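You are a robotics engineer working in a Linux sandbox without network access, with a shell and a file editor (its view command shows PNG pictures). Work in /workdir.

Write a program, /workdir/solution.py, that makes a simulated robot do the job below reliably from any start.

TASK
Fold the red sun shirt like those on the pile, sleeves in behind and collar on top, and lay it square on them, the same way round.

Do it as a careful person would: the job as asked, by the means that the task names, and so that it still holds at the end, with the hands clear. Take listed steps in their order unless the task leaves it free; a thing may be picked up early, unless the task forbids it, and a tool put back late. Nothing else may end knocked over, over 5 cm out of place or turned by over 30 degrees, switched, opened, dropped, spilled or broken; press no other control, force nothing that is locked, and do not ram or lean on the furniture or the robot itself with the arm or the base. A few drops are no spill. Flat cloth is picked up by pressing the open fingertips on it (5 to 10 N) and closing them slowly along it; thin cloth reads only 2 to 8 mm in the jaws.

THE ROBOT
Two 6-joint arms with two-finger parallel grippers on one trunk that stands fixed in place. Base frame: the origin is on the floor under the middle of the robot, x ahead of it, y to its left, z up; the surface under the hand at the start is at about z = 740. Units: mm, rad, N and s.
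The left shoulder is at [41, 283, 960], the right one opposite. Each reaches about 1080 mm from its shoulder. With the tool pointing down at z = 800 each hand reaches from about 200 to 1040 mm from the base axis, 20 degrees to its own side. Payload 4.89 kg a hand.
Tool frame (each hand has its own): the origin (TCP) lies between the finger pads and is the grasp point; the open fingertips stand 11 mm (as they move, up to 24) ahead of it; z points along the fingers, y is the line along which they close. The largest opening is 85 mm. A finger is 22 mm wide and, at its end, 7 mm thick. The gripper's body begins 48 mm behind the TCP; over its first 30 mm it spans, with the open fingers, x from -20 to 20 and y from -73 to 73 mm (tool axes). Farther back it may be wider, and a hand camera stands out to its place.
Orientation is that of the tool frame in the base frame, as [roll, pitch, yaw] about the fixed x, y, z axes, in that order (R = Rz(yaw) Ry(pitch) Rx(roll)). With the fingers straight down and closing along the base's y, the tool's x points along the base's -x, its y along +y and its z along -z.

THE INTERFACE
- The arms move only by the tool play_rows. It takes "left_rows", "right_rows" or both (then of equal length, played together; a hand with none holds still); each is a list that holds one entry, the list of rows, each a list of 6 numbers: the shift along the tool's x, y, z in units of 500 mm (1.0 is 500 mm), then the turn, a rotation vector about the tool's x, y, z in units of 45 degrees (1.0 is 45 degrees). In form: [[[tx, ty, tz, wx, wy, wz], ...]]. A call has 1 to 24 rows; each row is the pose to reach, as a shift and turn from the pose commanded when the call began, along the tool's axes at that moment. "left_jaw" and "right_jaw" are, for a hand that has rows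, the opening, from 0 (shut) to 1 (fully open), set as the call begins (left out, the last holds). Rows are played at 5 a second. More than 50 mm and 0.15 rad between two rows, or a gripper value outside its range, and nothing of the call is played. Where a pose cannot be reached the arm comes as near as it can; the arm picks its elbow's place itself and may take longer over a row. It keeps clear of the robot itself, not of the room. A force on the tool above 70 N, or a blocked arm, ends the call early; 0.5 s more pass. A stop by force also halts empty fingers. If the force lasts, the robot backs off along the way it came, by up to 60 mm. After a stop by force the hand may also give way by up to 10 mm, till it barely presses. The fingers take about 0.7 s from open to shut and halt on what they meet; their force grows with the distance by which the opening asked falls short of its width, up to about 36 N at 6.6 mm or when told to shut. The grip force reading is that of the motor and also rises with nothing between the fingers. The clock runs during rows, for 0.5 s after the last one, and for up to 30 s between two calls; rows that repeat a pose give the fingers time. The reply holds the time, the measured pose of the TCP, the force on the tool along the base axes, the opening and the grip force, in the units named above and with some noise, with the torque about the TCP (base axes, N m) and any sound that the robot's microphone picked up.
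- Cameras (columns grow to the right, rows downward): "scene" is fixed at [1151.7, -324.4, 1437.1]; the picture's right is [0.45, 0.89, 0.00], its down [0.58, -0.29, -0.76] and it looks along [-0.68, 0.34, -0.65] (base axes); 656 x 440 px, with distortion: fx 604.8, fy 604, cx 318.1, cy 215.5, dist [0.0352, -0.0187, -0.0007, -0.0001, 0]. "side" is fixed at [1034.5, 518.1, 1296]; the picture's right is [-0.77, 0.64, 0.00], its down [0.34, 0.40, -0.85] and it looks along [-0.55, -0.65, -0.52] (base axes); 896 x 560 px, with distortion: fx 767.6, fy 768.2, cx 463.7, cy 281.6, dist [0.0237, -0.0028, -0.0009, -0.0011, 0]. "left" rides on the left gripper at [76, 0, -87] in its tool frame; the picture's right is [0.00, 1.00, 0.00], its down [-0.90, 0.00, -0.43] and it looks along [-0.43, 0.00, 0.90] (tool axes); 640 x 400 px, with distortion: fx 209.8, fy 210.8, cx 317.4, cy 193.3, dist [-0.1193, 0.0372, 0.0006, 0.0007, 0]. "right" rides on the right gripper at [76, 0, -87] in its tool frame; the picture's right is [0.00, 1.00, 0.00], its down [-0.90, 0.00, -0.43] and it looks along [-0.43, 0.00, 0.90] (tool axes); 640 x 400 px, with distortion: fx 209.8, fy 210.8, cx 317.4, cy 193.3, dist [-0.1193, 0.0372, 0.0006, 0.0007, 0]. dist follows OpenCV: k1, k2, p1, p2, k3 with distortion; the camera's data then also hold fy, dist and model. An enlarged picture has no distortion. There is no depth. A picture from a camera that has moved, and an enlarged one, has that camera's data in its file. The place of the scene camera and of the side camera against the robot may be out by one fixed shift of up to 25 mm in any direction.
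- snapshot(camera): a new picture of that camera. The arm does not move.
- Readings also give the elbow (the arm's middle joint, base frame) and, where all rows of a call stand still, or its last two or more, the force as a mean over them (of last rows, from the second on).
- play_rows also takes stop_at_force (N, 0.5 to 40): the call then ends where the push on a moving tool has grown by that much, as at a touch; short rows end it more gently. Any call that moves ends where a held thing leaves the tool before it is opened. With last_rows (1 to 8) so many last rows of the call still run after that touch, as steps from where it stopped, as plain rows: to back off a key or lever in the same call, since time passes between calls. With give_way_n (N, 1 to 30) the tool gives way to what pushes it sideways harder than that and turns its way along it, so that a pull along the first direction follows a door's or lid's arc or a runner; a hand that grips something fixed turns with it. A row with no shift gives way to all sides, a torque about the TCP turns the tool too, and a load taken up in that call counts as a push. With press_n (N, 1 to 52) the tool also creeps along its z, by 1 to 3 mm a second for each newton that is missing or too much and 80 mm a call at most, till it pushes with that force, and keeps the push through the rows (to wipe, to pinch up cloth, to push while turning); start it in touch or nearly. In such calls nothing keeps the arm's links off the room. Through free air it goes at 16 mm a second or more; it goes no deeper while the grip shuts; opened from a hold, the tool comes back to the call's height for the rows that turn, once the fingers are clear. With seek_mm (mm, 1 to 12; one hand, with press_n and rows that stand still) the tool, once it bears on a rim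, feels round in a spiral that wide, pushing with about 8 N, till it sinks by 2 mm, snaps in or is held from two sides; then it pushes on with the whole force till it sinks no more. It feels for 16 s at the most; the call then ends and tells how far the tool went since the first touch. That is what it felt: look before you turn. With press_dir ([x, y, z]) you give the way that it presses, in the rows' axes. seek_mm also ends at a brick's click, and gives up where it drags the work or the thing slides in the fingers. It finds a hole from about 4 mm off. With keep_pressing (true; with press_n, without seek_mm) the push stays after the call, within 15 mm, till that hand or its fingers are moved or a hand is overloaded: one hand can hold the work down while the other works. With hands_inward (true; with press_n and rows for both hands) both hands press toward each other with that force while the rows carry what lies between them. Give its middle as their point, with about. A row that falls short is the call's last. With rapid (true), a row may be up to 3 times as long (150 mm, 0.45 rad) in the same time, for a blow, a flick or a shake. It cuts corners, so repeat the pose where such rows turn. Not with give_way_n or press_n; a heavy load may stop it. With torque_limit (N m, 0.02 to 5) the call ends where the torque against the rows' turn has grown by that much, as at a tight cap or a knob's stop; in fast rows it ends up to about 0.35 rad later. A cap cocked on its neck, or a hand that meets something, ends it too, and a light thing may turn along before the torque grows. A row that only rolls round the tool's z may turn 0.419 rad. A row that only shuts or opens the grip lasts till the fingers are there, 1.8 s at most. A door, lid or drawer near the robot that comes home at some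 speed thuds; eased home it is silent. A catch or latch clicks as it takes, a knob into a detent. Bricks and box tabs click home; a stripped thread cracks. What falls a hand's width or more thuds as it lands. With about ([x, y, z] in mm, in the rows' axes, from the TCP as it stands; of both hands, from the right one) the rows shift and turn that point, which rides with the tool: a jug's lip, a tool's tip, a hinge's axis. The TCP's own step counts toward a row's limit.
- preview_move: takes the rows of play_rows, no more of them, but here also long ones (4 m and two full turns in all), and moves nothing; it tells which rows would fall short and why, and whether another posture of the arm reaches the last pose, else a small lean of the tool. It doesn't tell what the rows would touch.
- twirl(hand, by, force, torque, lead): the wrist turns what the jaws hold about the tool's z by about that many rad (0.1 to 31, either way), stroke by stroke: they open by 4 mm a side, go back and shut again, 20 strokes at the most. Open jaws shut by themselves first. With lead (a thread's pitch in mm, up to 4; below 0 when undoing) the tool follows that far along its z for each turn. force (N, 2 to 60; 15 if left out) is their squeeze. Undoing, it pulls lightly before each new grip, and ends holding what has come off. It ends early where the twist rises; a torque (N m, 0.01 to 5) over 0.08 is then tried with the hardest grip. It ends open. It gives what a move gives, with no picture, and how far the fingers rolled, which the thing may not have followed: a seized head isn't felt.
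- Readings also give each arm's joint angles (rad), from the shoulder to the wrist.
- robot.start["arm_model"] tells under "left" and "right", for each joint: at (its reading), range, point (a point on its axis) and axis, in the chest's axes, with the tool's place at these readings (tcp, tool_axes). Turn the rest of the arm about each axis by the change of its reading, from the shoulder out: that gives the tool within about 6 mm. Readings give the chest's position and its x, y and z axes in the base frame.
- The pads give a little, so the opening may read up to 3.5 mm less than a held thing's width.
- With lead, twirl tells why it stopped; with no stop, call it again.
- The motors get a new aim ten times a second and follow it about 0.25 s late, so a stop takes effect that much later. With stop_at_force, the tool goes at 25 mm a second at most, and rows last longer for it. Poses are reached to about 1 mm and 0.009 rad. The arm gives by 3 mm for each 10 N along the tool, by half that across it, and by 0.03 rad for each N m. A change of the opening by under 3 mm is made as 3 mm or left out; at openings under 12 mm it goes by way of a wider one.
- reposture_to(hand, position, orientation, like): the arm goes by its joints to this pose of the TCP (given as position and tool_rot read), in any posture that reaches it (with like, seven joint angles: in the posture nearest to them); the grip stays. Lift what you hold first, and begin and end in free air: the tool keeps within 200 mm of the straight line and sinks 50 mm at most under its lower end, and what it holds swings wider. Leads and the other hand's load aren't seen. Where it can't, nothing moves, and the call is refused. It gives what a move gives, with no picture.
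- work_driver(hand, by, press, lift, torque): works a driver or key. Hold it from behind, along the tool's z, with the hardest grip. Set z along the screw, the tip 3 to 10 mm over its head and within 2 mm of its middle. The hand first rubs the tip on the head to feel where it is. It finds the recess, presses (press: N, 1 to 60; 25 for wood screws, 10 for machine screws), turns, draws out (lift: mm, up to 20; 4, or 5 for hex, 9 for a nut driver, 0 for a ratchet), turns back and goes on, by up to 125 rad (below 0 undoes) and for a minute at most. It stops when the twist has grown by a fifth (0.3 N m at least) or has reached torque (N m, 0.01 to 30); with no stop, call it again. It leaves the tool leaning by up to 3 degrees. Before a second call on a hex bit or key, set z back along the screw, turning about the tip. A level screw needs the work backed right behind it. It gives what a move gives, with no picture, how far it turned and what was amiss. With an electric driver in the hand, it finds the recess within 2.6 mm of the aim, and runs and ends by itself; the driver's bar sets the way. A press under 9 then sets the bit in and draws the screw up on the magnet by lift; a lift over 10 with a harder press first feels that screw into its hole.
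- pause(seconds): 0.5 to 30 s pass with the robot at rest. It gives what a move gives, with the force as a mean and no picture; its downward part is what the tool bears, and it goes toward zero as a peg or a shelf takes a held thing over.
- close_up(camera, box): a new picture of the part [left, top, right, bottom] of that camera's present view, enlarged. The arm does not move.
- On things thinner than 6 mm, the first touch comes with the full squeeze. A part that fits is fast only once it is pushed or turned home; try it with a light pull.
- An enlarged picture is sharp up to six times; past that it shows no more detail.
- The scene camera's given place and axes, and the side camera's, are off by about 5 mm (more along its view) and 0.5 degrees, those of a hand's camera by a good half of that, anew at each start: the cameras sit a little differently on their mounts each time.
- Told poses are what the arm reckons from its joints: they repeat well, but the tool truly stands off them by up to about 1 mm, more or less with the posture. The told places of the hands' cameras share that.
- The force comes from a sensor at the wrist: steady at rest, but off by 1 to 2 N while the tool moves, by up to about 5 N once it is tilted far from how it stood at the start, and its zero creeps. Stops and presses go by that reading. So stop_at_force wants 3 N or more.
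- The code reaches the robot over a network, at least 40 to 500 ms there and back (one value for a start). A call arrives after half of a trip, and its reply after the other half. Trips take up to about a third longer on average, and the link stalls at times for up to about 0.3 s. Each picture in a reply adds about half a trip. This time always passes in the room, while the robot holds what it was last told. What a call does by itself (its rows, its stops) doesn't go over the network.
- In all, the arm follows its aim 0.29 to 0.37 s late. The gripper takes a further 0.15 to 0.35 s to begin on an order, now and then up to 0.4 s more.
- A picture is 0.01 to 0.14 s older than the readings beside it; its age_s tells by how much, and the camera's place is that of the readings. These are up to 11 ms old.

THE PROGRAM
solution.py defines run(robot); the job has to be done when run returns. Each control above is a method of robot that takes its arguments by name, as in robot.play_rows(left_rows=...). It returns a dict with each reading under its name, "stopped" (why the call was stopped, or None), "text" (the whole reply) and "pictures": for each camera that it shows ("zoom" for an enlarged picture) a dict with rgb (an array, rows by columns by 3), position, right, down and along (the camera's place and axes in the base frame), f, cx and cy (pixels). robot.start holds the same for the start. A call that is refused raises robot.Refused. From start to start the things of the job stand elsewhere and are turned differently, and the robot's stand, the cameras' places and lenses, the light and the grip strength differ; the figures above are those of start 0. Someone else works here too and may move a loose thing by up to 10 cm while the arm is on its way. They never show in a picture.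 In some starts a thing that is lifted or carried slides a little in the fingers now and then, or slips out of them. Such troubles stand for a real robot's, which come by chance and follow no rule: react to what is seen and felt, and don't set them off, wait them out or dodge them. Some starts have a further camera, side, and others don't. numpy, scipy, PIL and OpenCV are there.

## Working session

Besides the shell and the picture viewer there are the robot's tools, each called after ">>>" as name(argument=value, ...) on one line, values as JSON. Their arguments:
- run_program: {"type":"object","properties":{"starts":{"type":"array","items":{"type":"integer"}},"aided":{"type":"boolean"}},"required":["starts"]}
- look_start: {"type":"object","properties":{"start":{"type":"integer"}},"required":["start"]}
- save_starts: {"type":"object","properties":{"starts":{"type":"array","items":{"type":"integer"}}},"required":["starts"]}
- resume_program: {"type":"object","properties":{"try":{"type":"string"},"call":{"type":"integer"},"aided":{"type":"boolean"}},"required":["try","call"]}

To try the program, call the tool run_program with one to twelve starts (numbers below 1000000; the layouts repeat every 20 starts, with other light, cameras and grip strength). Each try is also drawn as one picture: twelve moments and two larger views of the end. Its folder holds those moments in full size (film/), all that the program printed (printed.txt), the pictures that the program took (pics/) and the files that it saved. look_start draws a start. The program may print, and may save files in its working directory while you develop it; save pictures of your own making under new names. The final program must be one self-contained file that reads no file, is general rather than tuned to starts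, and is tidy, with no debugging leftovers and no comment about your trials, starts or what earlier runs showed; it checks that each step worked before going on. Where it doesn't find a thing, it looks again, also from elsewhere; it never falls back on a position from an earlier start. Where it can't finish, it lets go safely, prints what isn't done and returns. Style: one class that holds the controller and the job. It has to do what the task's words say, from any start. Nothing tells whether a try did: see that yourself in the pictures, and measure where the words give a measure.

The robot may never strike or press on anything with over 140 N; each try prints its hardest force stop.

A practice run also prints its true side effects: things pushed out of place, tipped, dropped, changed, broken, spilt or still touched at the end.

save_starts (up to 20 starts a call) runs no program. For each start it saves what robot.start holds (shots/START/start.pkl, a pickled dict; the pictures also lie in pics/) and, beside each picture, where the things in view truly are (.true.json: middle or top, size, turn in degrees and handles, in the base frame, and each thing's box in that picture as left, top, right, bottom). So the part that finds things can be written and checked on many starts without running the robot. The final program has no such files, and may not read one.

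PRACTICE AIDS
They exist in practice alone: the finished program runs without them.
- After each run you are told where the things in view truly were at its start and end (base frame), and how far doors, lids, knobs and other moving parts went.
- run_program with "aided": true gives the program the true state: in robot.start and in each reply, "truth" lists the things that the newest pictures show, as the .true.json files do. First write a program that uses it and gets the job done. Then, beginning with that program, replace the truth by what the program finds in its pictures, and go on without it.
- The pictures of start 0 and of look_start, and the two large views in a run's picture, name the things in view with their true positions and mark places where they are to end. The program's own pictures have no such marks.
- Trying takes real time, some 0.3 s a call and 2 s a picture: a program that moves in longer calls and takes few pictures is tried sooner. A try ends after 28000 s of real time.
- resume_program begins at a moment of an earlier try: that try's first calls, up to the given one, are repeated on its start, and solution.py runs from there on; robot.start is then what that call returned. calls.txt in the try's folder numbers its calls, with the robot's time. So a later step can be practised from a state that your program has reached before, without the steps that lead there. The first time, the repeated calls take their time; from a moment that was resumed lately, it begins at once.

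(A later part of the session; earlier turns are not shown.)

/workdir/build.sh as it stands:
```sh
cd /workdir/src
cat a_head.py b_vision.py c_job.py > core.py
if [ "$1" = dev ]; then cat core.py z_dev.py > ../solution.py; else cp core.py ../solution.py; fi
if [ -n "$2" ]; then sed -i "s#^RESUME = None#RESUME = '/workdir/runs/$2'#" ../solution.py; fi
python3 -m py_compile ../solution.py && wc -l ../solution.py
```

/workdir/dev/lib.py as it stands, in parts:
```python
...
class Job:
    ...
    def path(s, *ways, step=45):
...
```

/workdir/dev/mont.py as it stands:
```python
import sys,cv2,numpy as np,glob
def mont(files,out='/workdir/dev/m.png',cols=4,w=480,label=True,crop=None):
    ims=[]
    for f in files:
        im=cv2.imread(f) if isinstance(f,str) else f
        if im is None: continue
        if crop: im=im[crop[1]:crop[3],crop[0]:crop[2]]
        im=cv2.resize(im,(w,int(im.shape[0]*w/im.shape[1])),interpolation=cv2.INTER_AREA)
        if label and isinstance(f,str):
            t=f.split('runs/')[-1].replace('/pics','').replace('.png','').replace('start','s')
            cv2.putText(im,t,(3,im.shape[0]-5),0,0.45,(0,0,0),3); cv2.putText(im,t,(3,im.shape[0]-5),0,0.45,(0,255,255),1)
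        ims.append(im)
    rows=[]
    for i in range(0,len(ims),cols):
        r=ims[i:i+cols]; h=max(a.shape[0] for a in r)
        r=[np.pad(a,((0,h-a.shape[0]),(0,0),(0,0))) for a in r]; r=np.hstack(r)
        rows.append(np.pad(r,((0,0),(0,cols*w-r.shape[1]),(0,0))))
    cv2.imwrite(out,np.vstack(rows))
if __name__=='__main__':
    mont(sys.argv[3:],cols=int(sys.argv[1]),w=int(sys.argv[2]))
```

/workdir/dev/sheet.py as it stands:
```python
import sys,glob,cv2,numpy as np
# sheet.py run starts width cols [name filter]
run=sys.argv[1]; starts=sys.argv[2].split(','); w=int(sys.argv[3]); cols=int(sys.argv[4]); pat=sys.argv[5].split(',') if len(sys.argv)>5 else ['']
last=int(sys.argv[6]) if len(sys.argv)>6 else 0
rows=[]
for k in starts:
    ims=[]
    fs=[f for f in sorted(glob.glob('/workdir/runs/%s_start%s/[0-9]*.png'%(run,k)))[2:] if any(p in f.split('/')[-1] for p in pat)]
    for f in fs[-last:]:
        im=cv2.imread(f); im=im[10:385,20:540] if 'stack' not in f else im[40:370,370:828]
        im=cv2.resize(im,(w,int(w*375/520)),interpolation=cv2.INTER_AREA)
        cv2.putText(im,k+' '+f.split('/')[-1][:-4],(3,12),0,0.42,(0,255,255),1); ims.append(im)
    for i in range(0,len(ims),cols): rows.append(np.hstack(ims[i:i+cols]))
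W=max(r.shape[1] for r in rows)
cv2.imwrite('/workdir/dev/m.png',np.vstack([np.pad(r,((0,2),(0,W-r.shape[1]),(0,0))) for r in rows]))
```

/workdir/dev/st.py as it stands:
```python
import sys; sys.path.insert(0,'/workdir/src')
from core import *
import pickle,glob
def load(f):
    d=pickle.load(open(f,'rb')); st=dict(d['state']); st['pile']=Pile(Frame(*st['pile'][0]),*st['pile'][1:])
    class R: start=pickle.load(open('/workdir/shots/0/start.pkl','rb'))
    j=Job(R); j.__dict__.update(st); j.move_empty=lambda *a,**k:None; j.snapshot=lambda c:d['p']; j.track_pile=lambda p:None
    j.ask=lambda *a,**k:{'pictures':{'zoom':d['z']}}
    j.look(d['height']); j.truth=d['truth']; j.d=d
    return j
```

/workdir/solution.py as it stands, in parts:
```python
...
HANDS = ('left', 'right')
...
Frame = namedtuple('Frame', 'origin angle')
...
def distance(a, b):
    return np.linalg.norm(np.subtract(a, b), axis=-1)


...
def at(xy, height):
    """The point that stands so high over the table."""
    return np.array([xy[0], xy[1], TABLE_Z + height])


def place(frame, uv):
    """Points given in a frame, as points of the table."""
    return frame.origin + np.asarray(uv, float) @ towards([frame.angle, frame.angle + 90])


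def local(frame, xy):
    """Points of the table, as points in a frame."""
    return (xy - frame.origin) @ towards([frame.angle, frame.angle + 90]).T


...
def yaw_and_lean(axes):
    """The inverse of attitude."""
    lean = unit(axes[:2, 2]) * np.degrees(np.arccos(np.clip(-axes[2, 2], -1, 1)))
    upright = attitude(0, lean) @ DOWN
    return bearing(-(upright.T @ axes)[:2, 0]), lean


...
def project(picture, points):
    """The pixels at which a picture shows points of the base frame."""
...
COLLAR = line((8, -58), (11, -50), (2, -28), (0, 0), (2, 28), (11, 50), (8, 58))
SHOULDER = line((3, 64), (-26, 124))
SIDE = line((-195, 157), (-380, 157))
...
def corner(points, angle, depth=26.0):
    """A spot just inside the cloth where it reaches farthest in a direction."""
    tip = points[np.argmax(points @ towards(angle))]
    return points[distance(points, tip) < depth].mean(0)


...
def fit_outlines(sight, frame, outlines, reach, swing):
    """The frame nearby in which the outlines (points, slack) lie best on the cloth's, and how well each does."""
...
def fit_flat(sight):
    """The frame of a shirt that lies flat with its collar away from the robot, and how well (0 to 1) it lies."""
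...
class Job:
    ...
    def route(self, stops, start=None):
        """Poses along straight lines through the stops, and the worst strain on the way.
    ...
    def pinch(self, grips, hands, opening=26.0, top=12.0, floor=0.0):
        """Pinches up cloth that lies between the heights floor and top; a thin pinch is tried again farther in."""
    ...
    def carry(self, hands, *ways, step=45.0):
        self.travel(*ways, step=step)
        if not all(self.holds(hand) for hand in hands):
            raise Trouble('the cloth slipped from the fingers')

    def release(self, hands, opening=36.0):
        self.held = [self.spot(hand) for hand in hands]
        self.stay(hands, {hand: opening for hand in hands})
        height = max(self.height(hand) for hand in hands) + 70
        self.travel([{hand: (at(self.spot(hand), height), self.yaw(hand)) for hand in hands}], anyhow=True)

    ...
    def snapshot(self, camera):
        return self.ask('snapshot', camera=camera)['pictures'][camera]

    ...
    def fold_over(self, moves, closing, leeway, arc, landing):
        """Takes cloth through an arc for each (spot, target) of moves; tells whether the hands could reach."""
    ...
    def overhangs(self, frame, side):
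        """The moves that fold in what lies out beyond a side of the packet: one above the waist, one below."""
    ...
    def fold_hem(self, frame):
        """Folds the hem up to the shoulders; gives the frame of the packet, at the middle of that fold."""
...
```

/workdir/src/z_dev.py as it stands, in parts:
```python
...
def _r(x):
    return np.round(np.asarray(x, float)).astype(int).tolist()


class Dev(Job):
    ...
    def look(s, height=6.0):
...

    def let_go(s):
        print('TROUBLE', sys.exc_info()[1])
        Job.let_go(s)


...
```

View /workdir/dev/m.png

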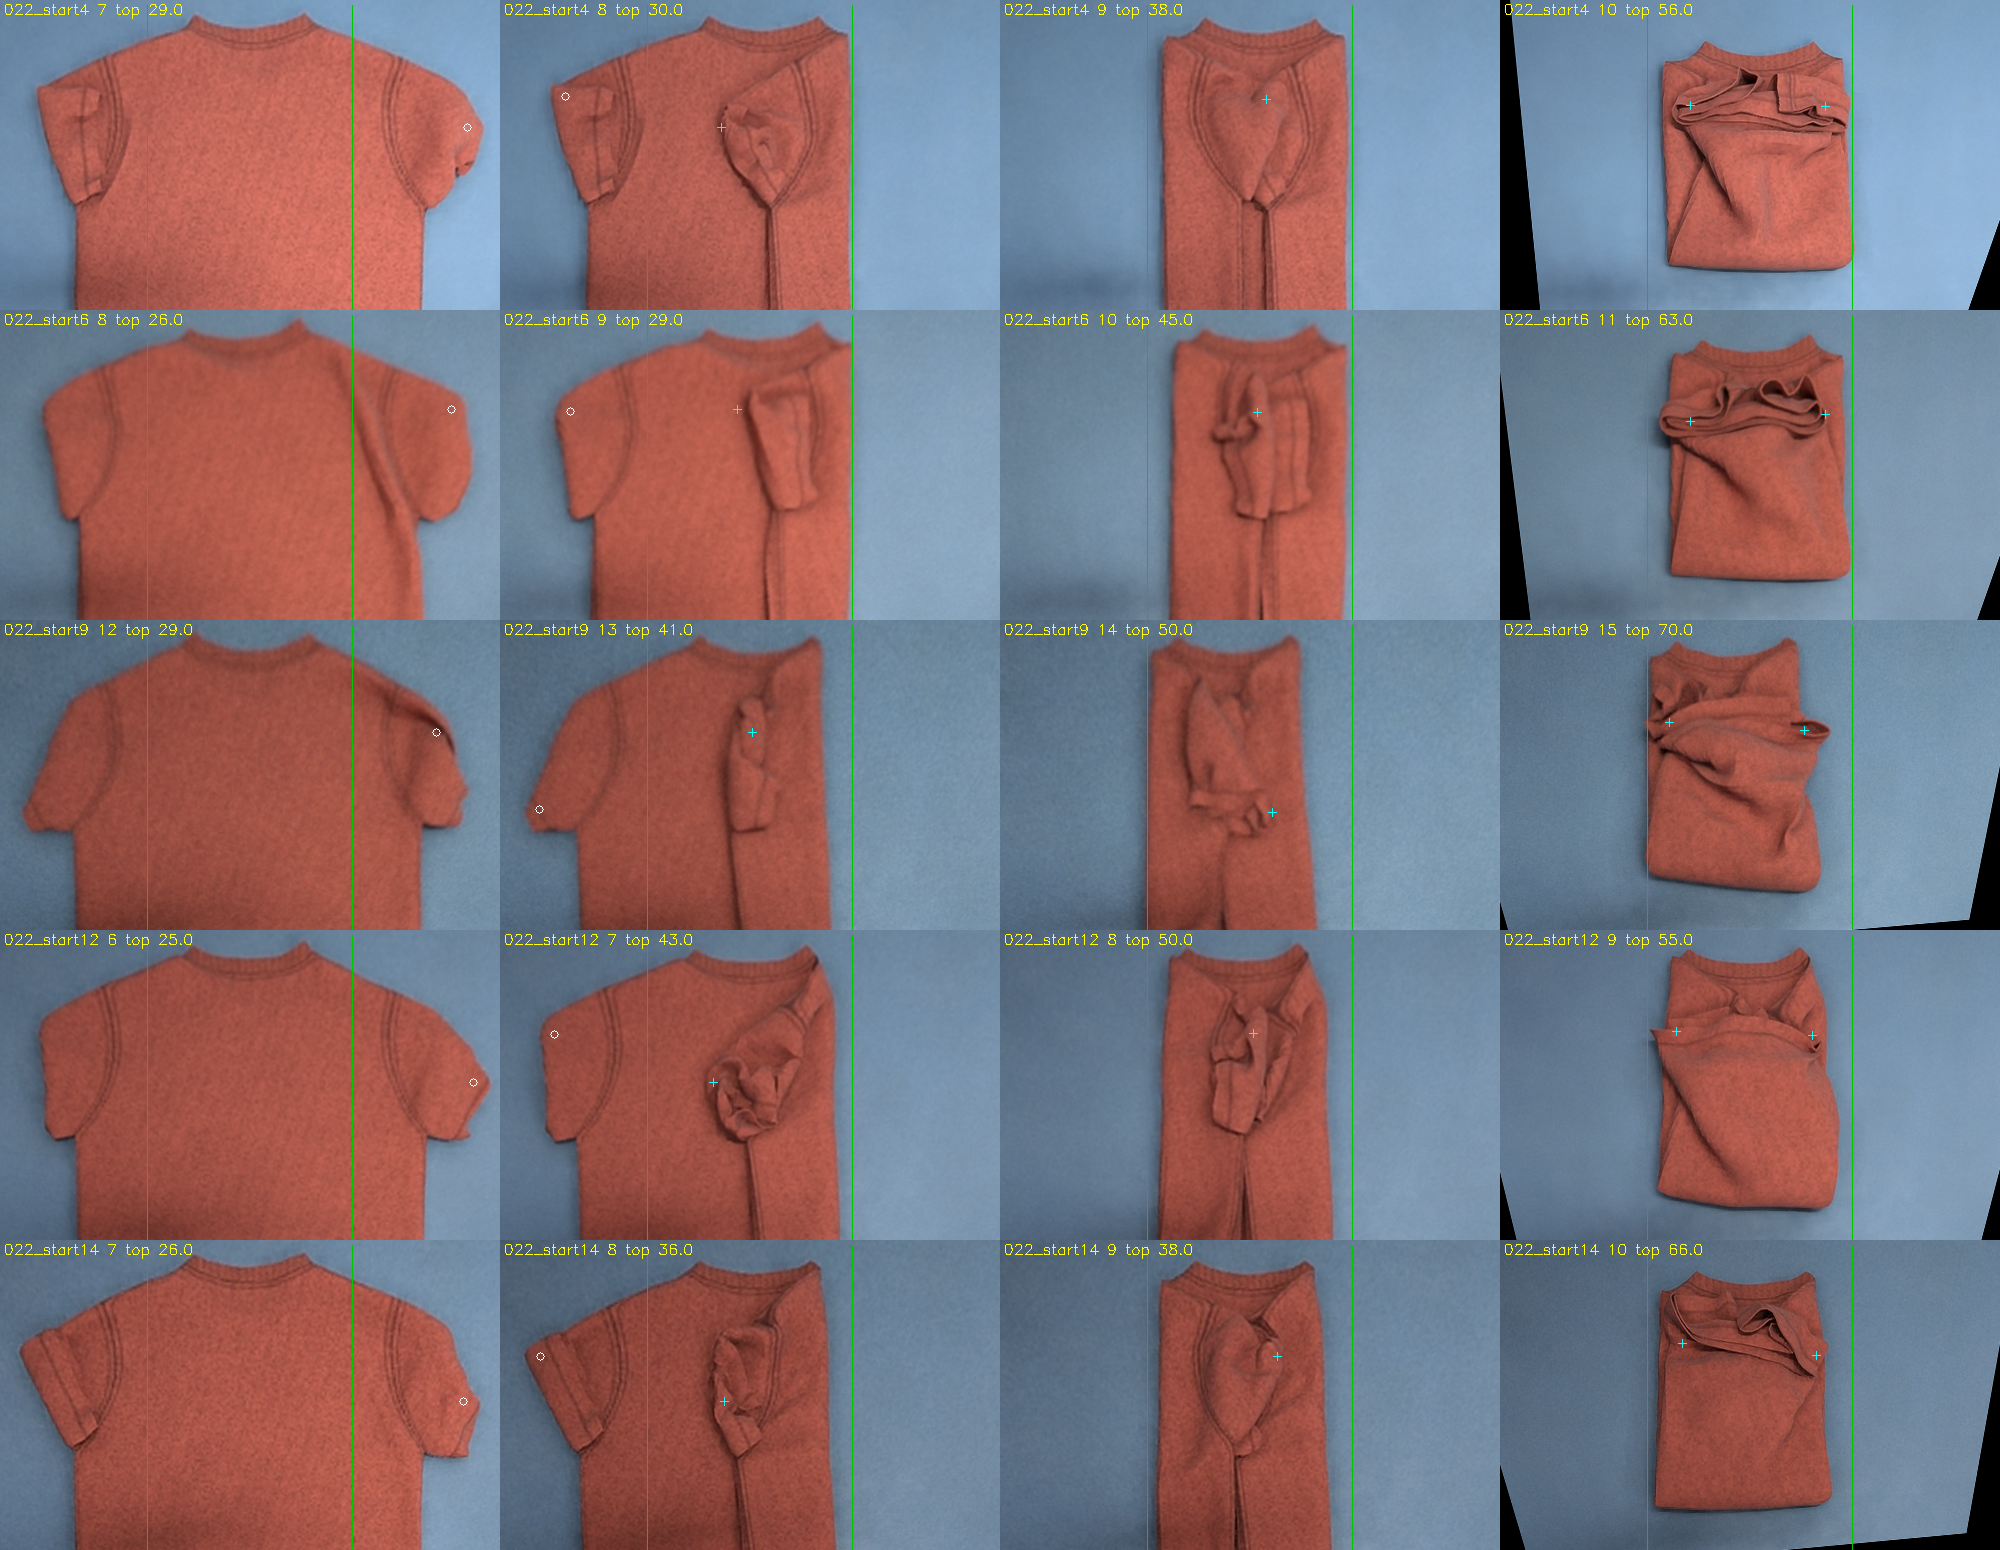

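```bash
cd /workdir; for k in 0 1 4 6 8 9 12 14 16; do echo == $k; grep -A60 "> fold_sides" runs/022_start$k/log.txt | grep -E "fold_over|press_n|play [0-9]+ 1[3-9] .*w[0-9]\.|play [0-9]+ [6-9] .*w[0-9]\.|play [0-9]+ 1[0-2] .*w[0-9]\." | head -8 | sed -e 's/{.press_n.: 6}//' -e 's/real.*//' -e 's/^ *//' | cut -c1-130; done
```

```text
== 0
> fold_over [[[[949, -96], [949, 110]], [[646, -49], [646, 63]]], 90.0, 10, 0.8, 13]
play 88 2  t 213.1 R [949, -95, 8] yaw10 lean15 e1 w2.0  
play 90 2  t 217.6 L [646, -49, 4] yaw-10 lean0 e1 w2.7  
play 91 14  t 221.4 L [645, 63, 14] yaw-10 lean10 e2 w2.7 R [950, 110, 20] yaw10 lean35 e3 w2.0  
> fold_over [[[[925, 272], [925, 78]], [[644, 235], [644, 116]]], 90.0, 10, 0.8, 13]
play 100 2  t 240.4 L [925, 273, 4] yaw-0 lean0 e1 w3.5  
play 102 2  t 244.8 R [644, 236, 4] yaw10 lean0 e1 w3.1  
play 103 14  t 248.5 L [927, 77, 18] yaw-0 lean10 e2 w3.5 R [644, 117, 12] yaw10 lean5 e4 w3.1  
== 1
> fold_over [[[[979, -111], [976, 124]], [[651, -55], [649, 62]]], 90.6, 10, 0.8, 13]
play 88 2  t 206.5 R [978, -111, 8] yaw1 lean20 e1 w3.2  
play 90 2  t 210.9 L [651, -56, 3] yaw-9 lean0 e0 w2.3  
play 91 15  t 214.9 L [648, 62, 13] yaw-9 lean5 e3 w2.3 R [977, 124, 18] yaw1 lean51 e1 w2.9  
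> fold_over [[[[969, 259], [963, 68]], [[653, 232], [649, 116]]], 88.0, 10, 0.8, 13]
play 100 2  t 237.4 L [970, 259, 6] yaw-2 lean10 e1 w4.9  
play 102 2  t 242.7 R [654, 232, 3] yaw8 lean0 e1 w2.9  
play 103 14  t 246.4 L [964, 67, 18] yaw-2 lean20 e2 w3.2 R [649, 117, 13] yaw8 lean5 e3 w2.9  
== 4
> fold_over [[[[973, -96], [971, 130]], [[656, -40], [655, 68]]], 90.6, 10, 0.8, 13]
play 88 2  t 186.3 R [974, -97, 7] yaw1 lean20 e1 w2.1  
play 90 2  t 189.9 L [657, -41, 4] yaw-9 lean0 e1 w2.3  
play 91 14  t 193.6 L [655, 68, 12] yaw-9 lean10 e3 w2.3 R [972, 130, 17] yaw1 lean51 e1 w2.1  
> fold_over [[[[998, 274], [997, 89]], [[659, 235], [659, 133]]], 89.6, 10, 0.8, 13]
play 100 2  t 214.3 L [999, 275, 7] yaw-0 lean15 e1 w2.7  
play 102 2  t 218.3 R [660, 235, 3] yaw10 lean0 e1 w3.1  
play 103 14  t 221.9 L [997, 90, 18] yaw-0 lean25 e1 w2.7 R [658, 134, 13] yaw10 lean2 e2 w3.1  
== 6
> fold_over [[[[986, -89], [986, 108]], [[650, -50], [650, 69]]], 90.0, 10, 0.8, 13]
play 103 2  t 259.2 R [986, -90, 6] yaw10 lean20 e1 w2.9  
play 105 2  t 263.8 L [650, -51, 3] yaw-10 lean0 e1 w2.4  
play 106 14  t 267.8 L [649, 70, 13] yaw-10 lean15 e3 w2.4 R [986, 107, 16] yaw10 lean50 e1 w2.9  
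> fold_over [[[[984, 261], [983, 89]], [[650, 232], [649, 123]]], 89.7, 10, 0.8, 13]
play 115 2  t 287.0 L [985, 261, 5] yaw-0 lean10 e1 w3.6  
play 117 2  t 291.8 R [651, 230, 3] yaw10 lean0 e1 w2.9  
play 118 14  t 296.0 L [984, 89, 18] yaw-0 lean20 e2 w3.6 R [650, 123, 14] yaw10 lean0 e2 w2.9  
== 8
> fold_over [[[[967, -29], [982, 169]], [[647, 36], [655, 152]]], 85.8, 10, 0.8, 13]
play 77 2  t 190.1 L [969, -29, 8] yaw-14 lean30 e0 w3.0  
play 79 2  t 194.7 R [646, 36, 6] yaw6 lean15 e0 w2.3  
play 80 14  t 198.6 L [982, 169, 18] yaw-14 lean15 e1 w3.0 R [656, 151, 13] yaw6 lean0 e3 w2.3  
> fold_over [[[[1006, 324], [992, 155]], [[657, 306], [651, 230]]], 85.3, 10, 0.8, 13]
play 89 2  t 217.9 L [1007, 324, 7] yaw-5 lean25 e0 w2.7  
play 91 2  t 222.6 R [658, 306, 5] yaw5 lean15 e0 w2.7  
play 92 14  t 226.6 L [992, 155, 18] yaw-5 lean20 e2 w2.7 R [650, 230, 11] yaw5 lean7 e3 w2.7  
== 9
> fold_over [[[[960, -32], [974, 137]], [[654, 29], [662, 128]]], 85.2, 10, 0.8, 13]
play 159 2  t 366.1 L [961, -33, 8] yaw-15 lean25 e0 w4.1  
play 161 2  t 371.0 R [653, 30, 4] yaw5 lean10 e0 w3.6  
play 162 14  t 375.6 L [973, 137, 15] yaw-15 lean16 e2 w4.1 R [664, 127, 12] yaw5 lean0 e3 w3.6  
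> fold_over [[[[920, 338], [899, 125]], [[659, 291], [653, 221]]], 84.5, 10, 0.8, 13]
play 171 2  t 391.9 L [918, 337, 5] yaw-5 lean0 e1 w2.4  
play 173 2  t 395.8 R [659, 290, 4] yaw5 lean15 e0 w2.4  
play 174 14  t 399.5 L [899, 126, 19] yaw-5 lean10 e1 w2.4 R [652, 221, 12] yaw5 lean7 e2 w2.4  
== 12
> fold_over [[[[931, -57], [941, 182]], [[649, 13], [654, 136]]], 87.6, 10, 0.8, 13]
play 73 2  t 183.0 L [932, -57, 8] yaw-12 lean25 e1 w3.5  
play 75 2  t 187.2 R [649, 13, 7] yaw8 lean20 e1 w2.7  
play 76 16  t 191.4 L [942, 183, 16] yaw-12 lean5 e2 w2.4 R [653, 135, 12] yaw8 lean1 e4 w2.7  
> fold_over [[[[991, 327], [984, 144]], [[657, 294], [654, 202]]], 87.8, 10, 0.8, 13]
play 85 2  t 215.0 L [992, 326, 5] yaw-2 lean15 e0 w5.9  
play 87 2  t 218.8 R [657, 294, 5] yaw8 lean10 e1 w4.1  
play 88 14  t 223.4 L [984, 144, 18] yaw-2 lean15 e2 w4.3 R [655, 203, 11] yaw8 lean5 e4 w4.1  
== 14
> fold_over [[[[909, -43], [930, 176]], [[648, 33], [659, 150]]], 84.6, 10, 0.8, 13]
play 88 2  t 210.5 L [910, -43, 8] yaw-15 lean15 e1 w3.2  
play 90 2  t 218.9 R [648, 34, 5] yaw5 lean10 e0 w3.6  
play 91 14  t 222.8 L [929, 176, 19] yaw-15 lean2 e2 w3.2 R [660, 150, 13] yaw5 lean1 e2 w3.6  
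> fold_over [[[[987, 341], [966, 124]], [[650, 319], [639, 211]]], 84.4, 10, 0.8, 13]
play 100 2  t 241.3 L [987, 341, 9] yaw-6 lean20 e1 w2.8  
play 102 2  t 245.6 R [649, 318, 6] yaw4 lean15 e0 w3.2  
play 103 14  t 249.5 L [966, 124, 16] yaw-6 lean15 e2 w2.4 R [640, 212, 14] yaw4 lean11 e2 w3.2  
== 16
> fold_over [[[[928, -117], [928, 124]], [[646, -57], [646, 64]]], 90.0, 10, 0.8, 13]
play 88 2  t 192.6 R [928, -116, 4] yaw-0 lean10 e0 w3.3  
play 90 2  t 196.7 L [646, -57, 3] yaw-10 lean0 e0 w2.7  
play 91 17  t 201.0 L [645, 64, 13] yaw-10 lean15 e3 w2.7 R [930, 124, 20] yaw-0 lean35 e3 w3.3  
> fold_over [[[[959, 268], [959, 83]], [[646, 224], [646, 129]]], 89.8, 10, 0.8, 13]
play 100 2  t 217.8 L [959, 268, 4] yaw-0 lean5 e1 w4.8  
play 102 2  t 223.0 R [648, 225, 3] yaw10 lean0 e1 w3.3  
play 103 14  t 226.6 L [960, 83, 19] yaw-0 lean15 e2 w4.8 R [646, 129, 12] yaw10 lean0 e3 w3.3  
```

```bash
cd /workdir; python3 - <<'EOF'
s=open('src/z_dev.py').read()
s=s.replace('''    def let_go(s):''','''    def shot(s, name, centre, half=170, cam='side'):
        p = s.robot.snapshot(camera=cam)['pictures'][cam]; s.calls += 2
        c = np.asarray(centre, float); px = project(p, c); r = p['f'] * half / np.linalg.norm(c - p['position'])
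        H, W = p['rgb'].shape[:2]
        box = [int(np.clip(v, 0, m)) for v, m in zip((px[0] - r * 1.4, px[1] - r, px[0] + r * 1.4, px[1] + r), (W, H, W, H))]
        z = s.robot.close_up(camera=cam, box=box)['pictures']['zoom']
        s.k = getattr(s, 'k', 0) + 1
        cv2.imwrite('s%02d_%s.png' % (s.k, name), z['rgb'][..., ::-1])

    def let_go(s):''')
open('src/z_dev.py','w').write(s)
EOF
cat > dev/exp_b.py <<'EOF'

def _fold(s, moves, closing, arc, landing, centre):
    plans = []
    for hands in (HANDS, HANDS[::-1]):
        paths = dict(zip(hands, moves))
        grips, strain = s.grips({hand: path[0] for hand, path in paths.items()}, closing, 10)
        stops = [{hand: (at(spot + (target - spot) * (1 - np.cos(turn)) / 2,
                            10 + (landing - 10) * turn / np.pi + arc * distance(spot, target) / 2 * np.sin(turn)),
                         yaw_and_lean(grips[hand][1])[0]) for hand, (spot, target) in paths.items()}
                 for turn in np.radians([25, 50, 75, 100, 125, 150, 177])]
        plans.append((max(strain, s.route(stops, grips)[1]), grips, stops, list(paths)))
    strain, grips, stops, hands = min(plans, key=lambda plan: plan[0])
    print('  > fold_over', [[[_r(a), _r(b)] for a, b in moves]])
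    s.pinch(grips, hands, top=landing); s.shot('pinched', centre, 110)
    s.carry(hands, stops[:3], step=25); s.shot('up', centre, 110)
    s.carry(hands, stops[3:], step=25); s.shot('landed', centre, 110)
    s.release(hands); s.shot('free', centre, 110)

def _work(s):
    s.look()
    frame, _ = fit_flat(s.sight)
    for side in (-1, 1):
        (a, _), (b, _) = s.overhangs(frame, side)
        moves = []
        for spot, c in ((a, 112), (b, 98)):
            u, v = local(frame, spot) * [1, side]
            moves.append(place(frame, [(u, side * v), (u, side * (2 * c - v))]))
        _fold(s, moves, frame.angle + 90, 0.55, 15, at(place(frame, (-110, side * 100)), 20))
        s.look(8)
        if side < 0:
            frame, fits = fit_outlines(s.sight, frame, [(COLLAR, 7), (SHOULDER, 8), (SIDE, 14)], 20, 6)
Dev.work = _work
EOF
bash build.sh dev 022_start8/st06.pkl; cat dev/exp_b.py >> solution.py
```

```text
1133 ../solution.py
```

>>> resume_program(try="022_start8", call=73, aided=true)

```text
start 8: the program ran to its end; ended at 255 s after 46 calls; force stops 0; side effects: none; picture: runs/024_start8/film.png
truly, at the start (base frame, mm): red sun shirt middle [822.0, 9.0, 766.0], its own corners (two of the hem, then the upper outer ends) [[840.0, 1.0, 741.0], [806.0, 60.0, 741.0], [784.0, 96.0, 745.0], [888.0, -64.0, 741.0]], the middle of its top edge [822.0, 124.0, 741.0], 24% lying open; folded sun shirt middle [810.0, -255.0, 771.0], turned -63.0 degrees; folded sun shirt middle [823.0, -261.0, 750.0], turned -65.0 degrees
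truly, at the end (base frame, mm): red sun shirt middle [858.0, 169.0, 749.0], its own corners (two of the hem, then the upper outer ends) [[627.0, 134.0, 761.0], [655.0, 259.0, 749.0], [968.0, 245.0, 752.0], [957.0, 99.0, 754.0]], the middle of its top edge [1054.0, 148.0, 742.0], 58% lying open; folded sun shirt middle [810.0, -255.0, 771.0], turned -63.0 degrees; folded sun shirt middle [823.0, -261.0, 750.0], turned -65.0 degrees
```

```bash
cd /workdir; python3 dev/foldview.py 3 0.92 -450 024_start8; cp dev/m.png dev/m1.png; python3 dev/mont.py 4 375 runs/024_start8/s0*.png; python3 -c "
import cv2,numpy as np
a=cv2.imread('dev/m1.png');b=cv2.imread('dev/m.png');W=max(a.shape[1],b.shape[1])
cv2.imwrite('dev/m.png',np.vstack([np.pad(x,((0,0),(0,W-x.shape[1]),(0,0))) for x in (a,b)]))"
```

```text
(no output)
```

View /workdir/dev/m.png

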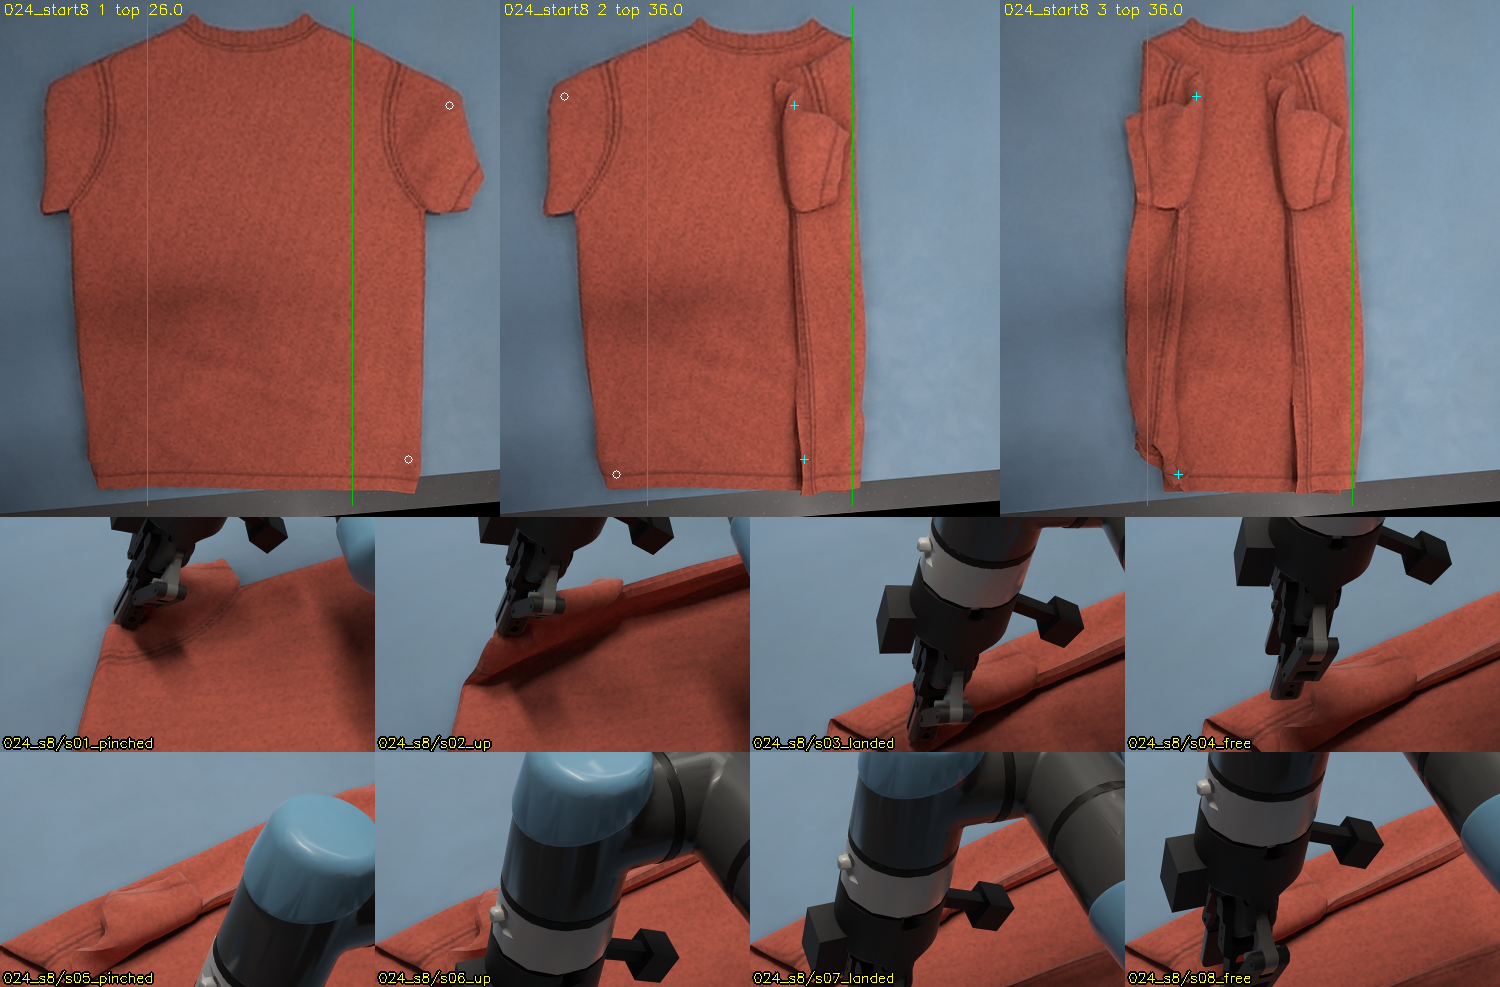

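```bash
cd /workdir; python3 dev/sheet.py 022 1,4,6,14,16,2,13 330 6 pair,turn,hem
```

```text
(no output)
```

View /workdir/dev/m.png

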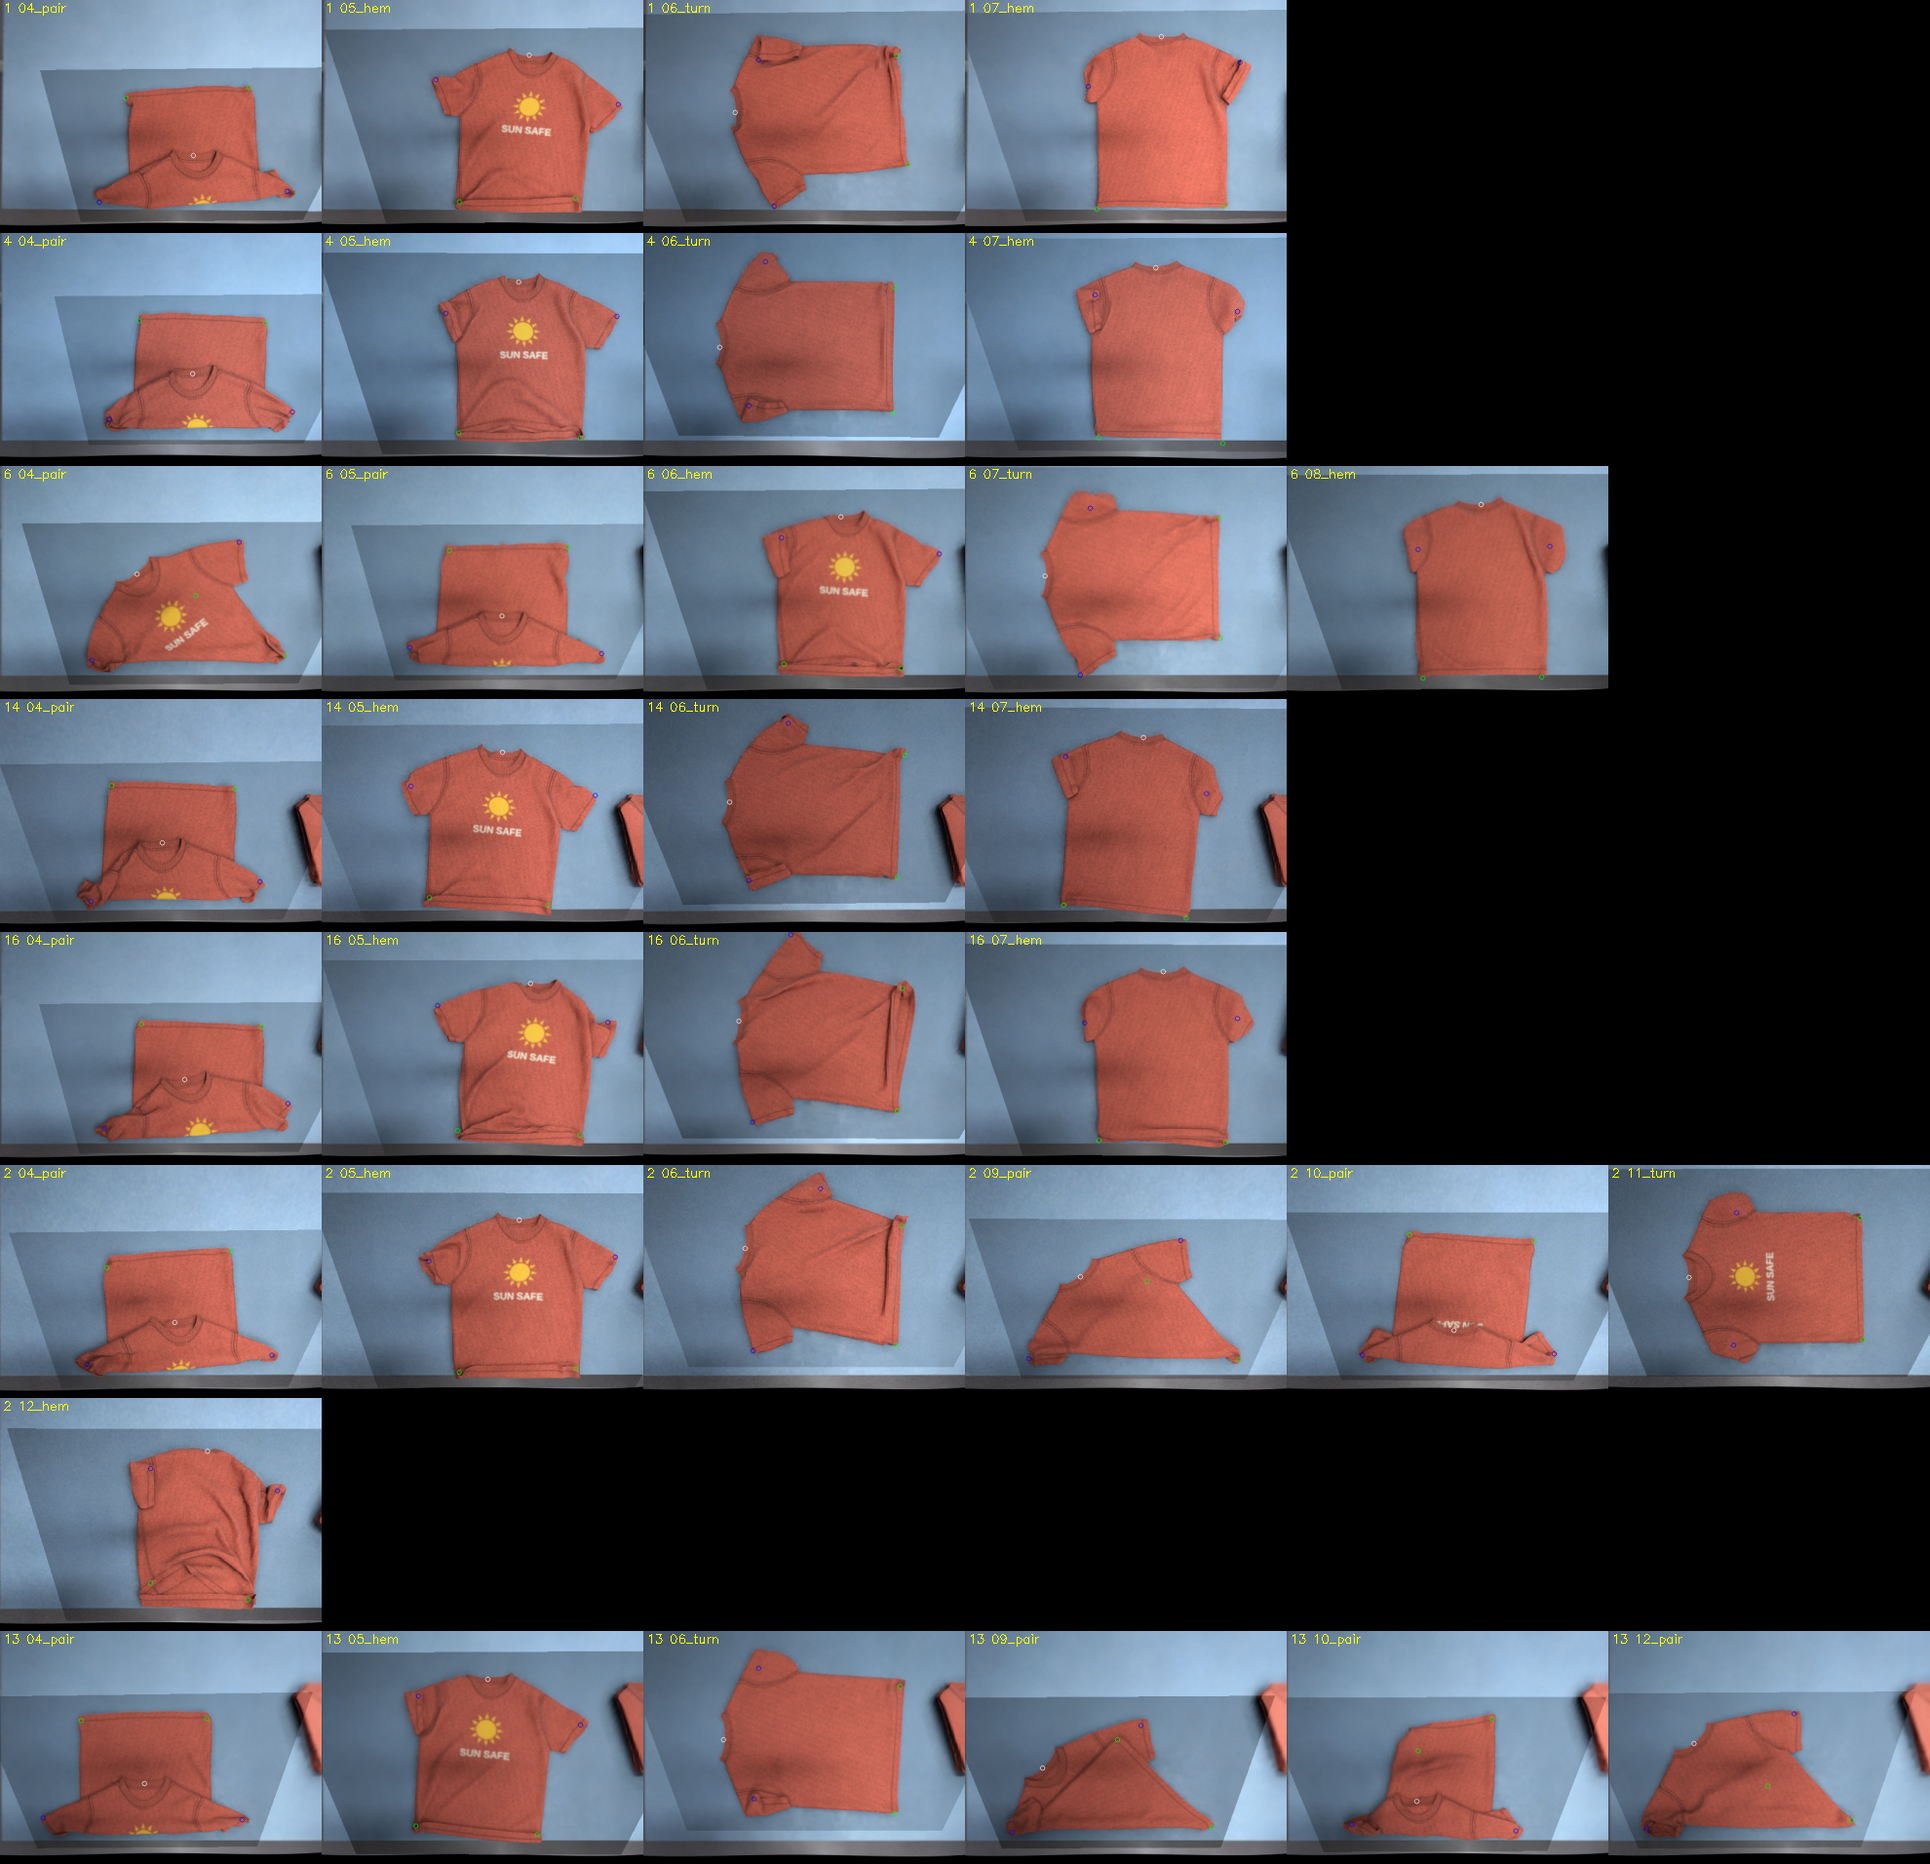

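```bash
cd /workdir
cat > dev/exp_c.py <<'EOF'

def _work(s):
    s.look()
    frame, _ = fit_flat(s.sight)
    for side in (-1, 1):
        a = s.overhangs(frame, side)[0][0]
        u, v = local(frame, a) * [1, side]
        s.fold_over([place(frame, [(u, side * v), (u, side * 92)])], frame.angle + 90, 10, 0.85, 15)
    s.look(8)
    for side in (-1, 1):
        uv = local(frame, s.sight.points) * [1, side]
        u, v = corner(uv[(uv[:, 1] > 110) & (uv[:, 0] > -160)], 85, 20)
        s.fold_over([place(frame, [(u, side * v), (-116, side * 228)])], frame.angle + 90, 10, 0.5, 8)
    s.look(8)
Dev.work = _work
EOF
bash build.sh dev 022_start8/st06.pkl; cat dev/exp_c.py >> solution.py
```

```text
1133 ../solution.py
```

>>> resume_program(try="022_start8", call=73, aided=true)

```text
start 8: the program ran to its end; ended at 266 s after 42 calls; force stops 0; side effects: none; picture: runs/025_start8/film.png
truly, at the start (base frame, mm): red sun shirt middle [822.0, 9.0, 766.0], its own corners (two of the hem, then the upper outer ends) [[840.0, 1.0, 741.0], [806.0, 60.0, 741.0], [784.0, 96.0, 745.0], [888.0, -64.0, 741.0]], the middle of its top edge [822.0, 124.0, 741.0], 24% lying open; folded sun shirt middle [810.0, -255.0, 771.0], turned -63.0 degrees; folded sun shirt middle [823.0, -261.0, 750.0], turned -65.0 degrees
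truly, at the end (base frame, mm): red sun shirt middle [863.0, 153.0, 744.0], its own corners (two of the hem, then the upper outer ends) [[626.0, 19.0, 741.0], [668.0, 301.0, 742.0], [973.0, 370.0, 741.0], [929.0, -18.0, 741.0]], the middle of its top edge [1059.0, 140.0, 742.0], 95% lying open; folded sun shirt middle [810.0, -255.0, 771.0], turned -63.0 degrees; folded sun shirt middle [823.0, -261.0, 750.0], turned -65.0 degrees
```

```bash
cd /workdir; grep -E "fold_over|truth|Trace|Error|TROUBLE|press_n" runs/025_start8/log.txt | cut -c1-160; python3 dev/crop.py -260 25 -270 270 0.85 3 025_start8:1,2,3
```

```text
  truth [[620, 37], [664, 311], [956, 305], [929, -11]] [1053, 148, 742] 0.92
  > fold_over [[[[968, -29], [975, 64]]], 85.8, 10, 0.8, 15]
    play 7 2 {'press_n': 6} t 192.4 L [970, -28, 8] yaw-14 lean30 e0 w3.4  real 15
  > fold_over [[[[1007, 327], [1001, 247]]], 85.8, 10, 0.8, 15]
    play 14 2 {'press_n': 6} t 206.9 L [1007, 326, 6] yaw-4 lean15 e1 w2.7  real 13
  truth [[625, 59], [665, 312], [985, 303], [935, 62]] [1055, 151, 742] 0.75
  > fold_over [[[[927, 38], [923, -68]]], 85.8, 10, 0.5, 8]
    play 24 2 {'press_n': 6} t 227.2 L [928, 39, 9] yaw-4 lean15 e2 w1.5  real 21
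  > fold_over [[[[975, 310], [956, 386]]], 85.8, 10, 0.5, 8]
    play 31 2 {'press_n': 6} t 244.4 L [975, 310, 4] yaw-4 lean10 e0 w0.0  real 12
    play 35 2 {'press_n': 6} t 253.2 L [974, 304, 5] yaw-4 lean10 e0 w1.9  real 12
  truth [[626, 19], [668, 301], [973, 370], [929, -18]] [1059, 140, 742] 0.95
```

View /workdir/dev/m.png

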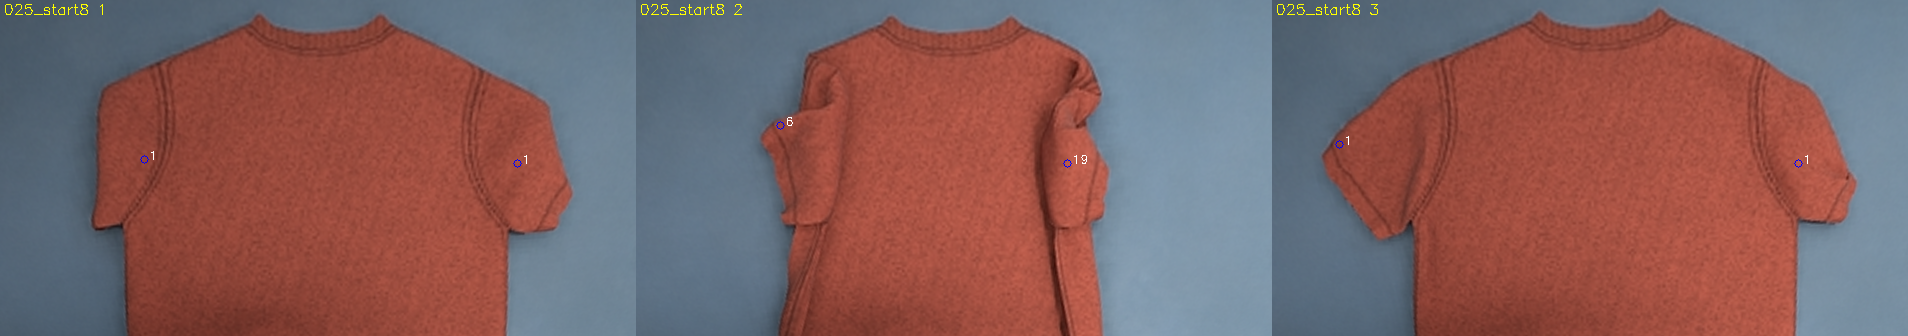

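```bash
cd /workdir; tail -3 runs/024_start8/calls.txt; head -3 runs/024_start8/calls.txt; grep LOOK runs/024_start8/log.txt
cat > dev/exp_d.py <<'EOF'

def _work(s):
    s.look(8)
    frame = Frame(np.array([1055., 151.]), -4.2)
    side = 1
    uv = local(frame, s.sight.points) * [1, side]
    zone = uv[(uv[:, 0] > -150) & (uv[:, 0] < -60)]
    tip = zone[np.argmax(zone[:, 1])]
    crease = uv[(uv[:, 0] > -60) & (uv[:, 0] < -25), 1].max()
    print('tip', tip, 'crease', crease)
    spot = (tip[0] - 14, side * max(crease + 13, tip[1] - 8))
    s.fold_over([place(frame, [spot, (-118, side * (2 * 106 - 240))])], frame.angle, 0, 0.6, 22)
    s.look(8)
    fr = s.fold_hem(frame)
Dev.work = _work
EOF
bash build.sh dev 024_start8/st03.pkl; cat dev/exp_d.py >> solution.py
```

```text
117 250.9 s snapshot
118 251.6 s close_up
119 254.5 s play_rows
1 2.5 s play_rows
2 2.9 s snapshot
3 3.5 s snapshot
LOOK 1 call 3 t 181.3 hem back flat 0.88 [1055, 148] -5 sleeves [('0.09', [637, 43]), ('0.06', [664, 310])] hem 1.00 -186
LOOK 2 call 24 t 213.0 fold
LOOK 3 call 45 t 250.5 fold
1133 ../solution.py
```

>>> resume_program(try="024_start8", call=118, aided=true)

```text
start 8: the program ran to its end; ended at 303 s after 21 calls; force stops 0; side effects: shirt is still touched; picture: runs/026_start8/film.png
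truly, at the start (base frame, mm): red sun shirt middle [822.0, 9.0, 766.0], its own corners (two of the hem, then the upper outer ends) [[840.0, 1.0, 741.0], [806.0, 60.0, 741.0], [784.0, 96.0, 745.0], [888.0, -64.0, 741.0]], the middle of its top edge [822.0, 124.0, 741.0], 24% lying open; folded sun shirt middle [810.0, -255.0, 771.0], turned -63.0 degrees; folded sun shirt middle [823.0, -261.0, 750.0], turned -65.0 degrees
truly, at the end (base frame, mm): red sun shirt middle [715.0, 388.0, 841.0], its own corners (two of the hem, then the upper outer ends) [[693.0, 520.0, 860.0], [687.0, 429.0, 1091.0], [736.0, 346.0, 776.0], [714.0, 331.0, 750.0]], the middle of its top edge [824.0, 323.0, 742.0], 25% lying open; folded sun shirt middle [810.0, -255.0, 771.0], turned -63.0 degrees; folded sun shirt middle [823.0, -261.0, 750.0], turned -65.0 degrees
```

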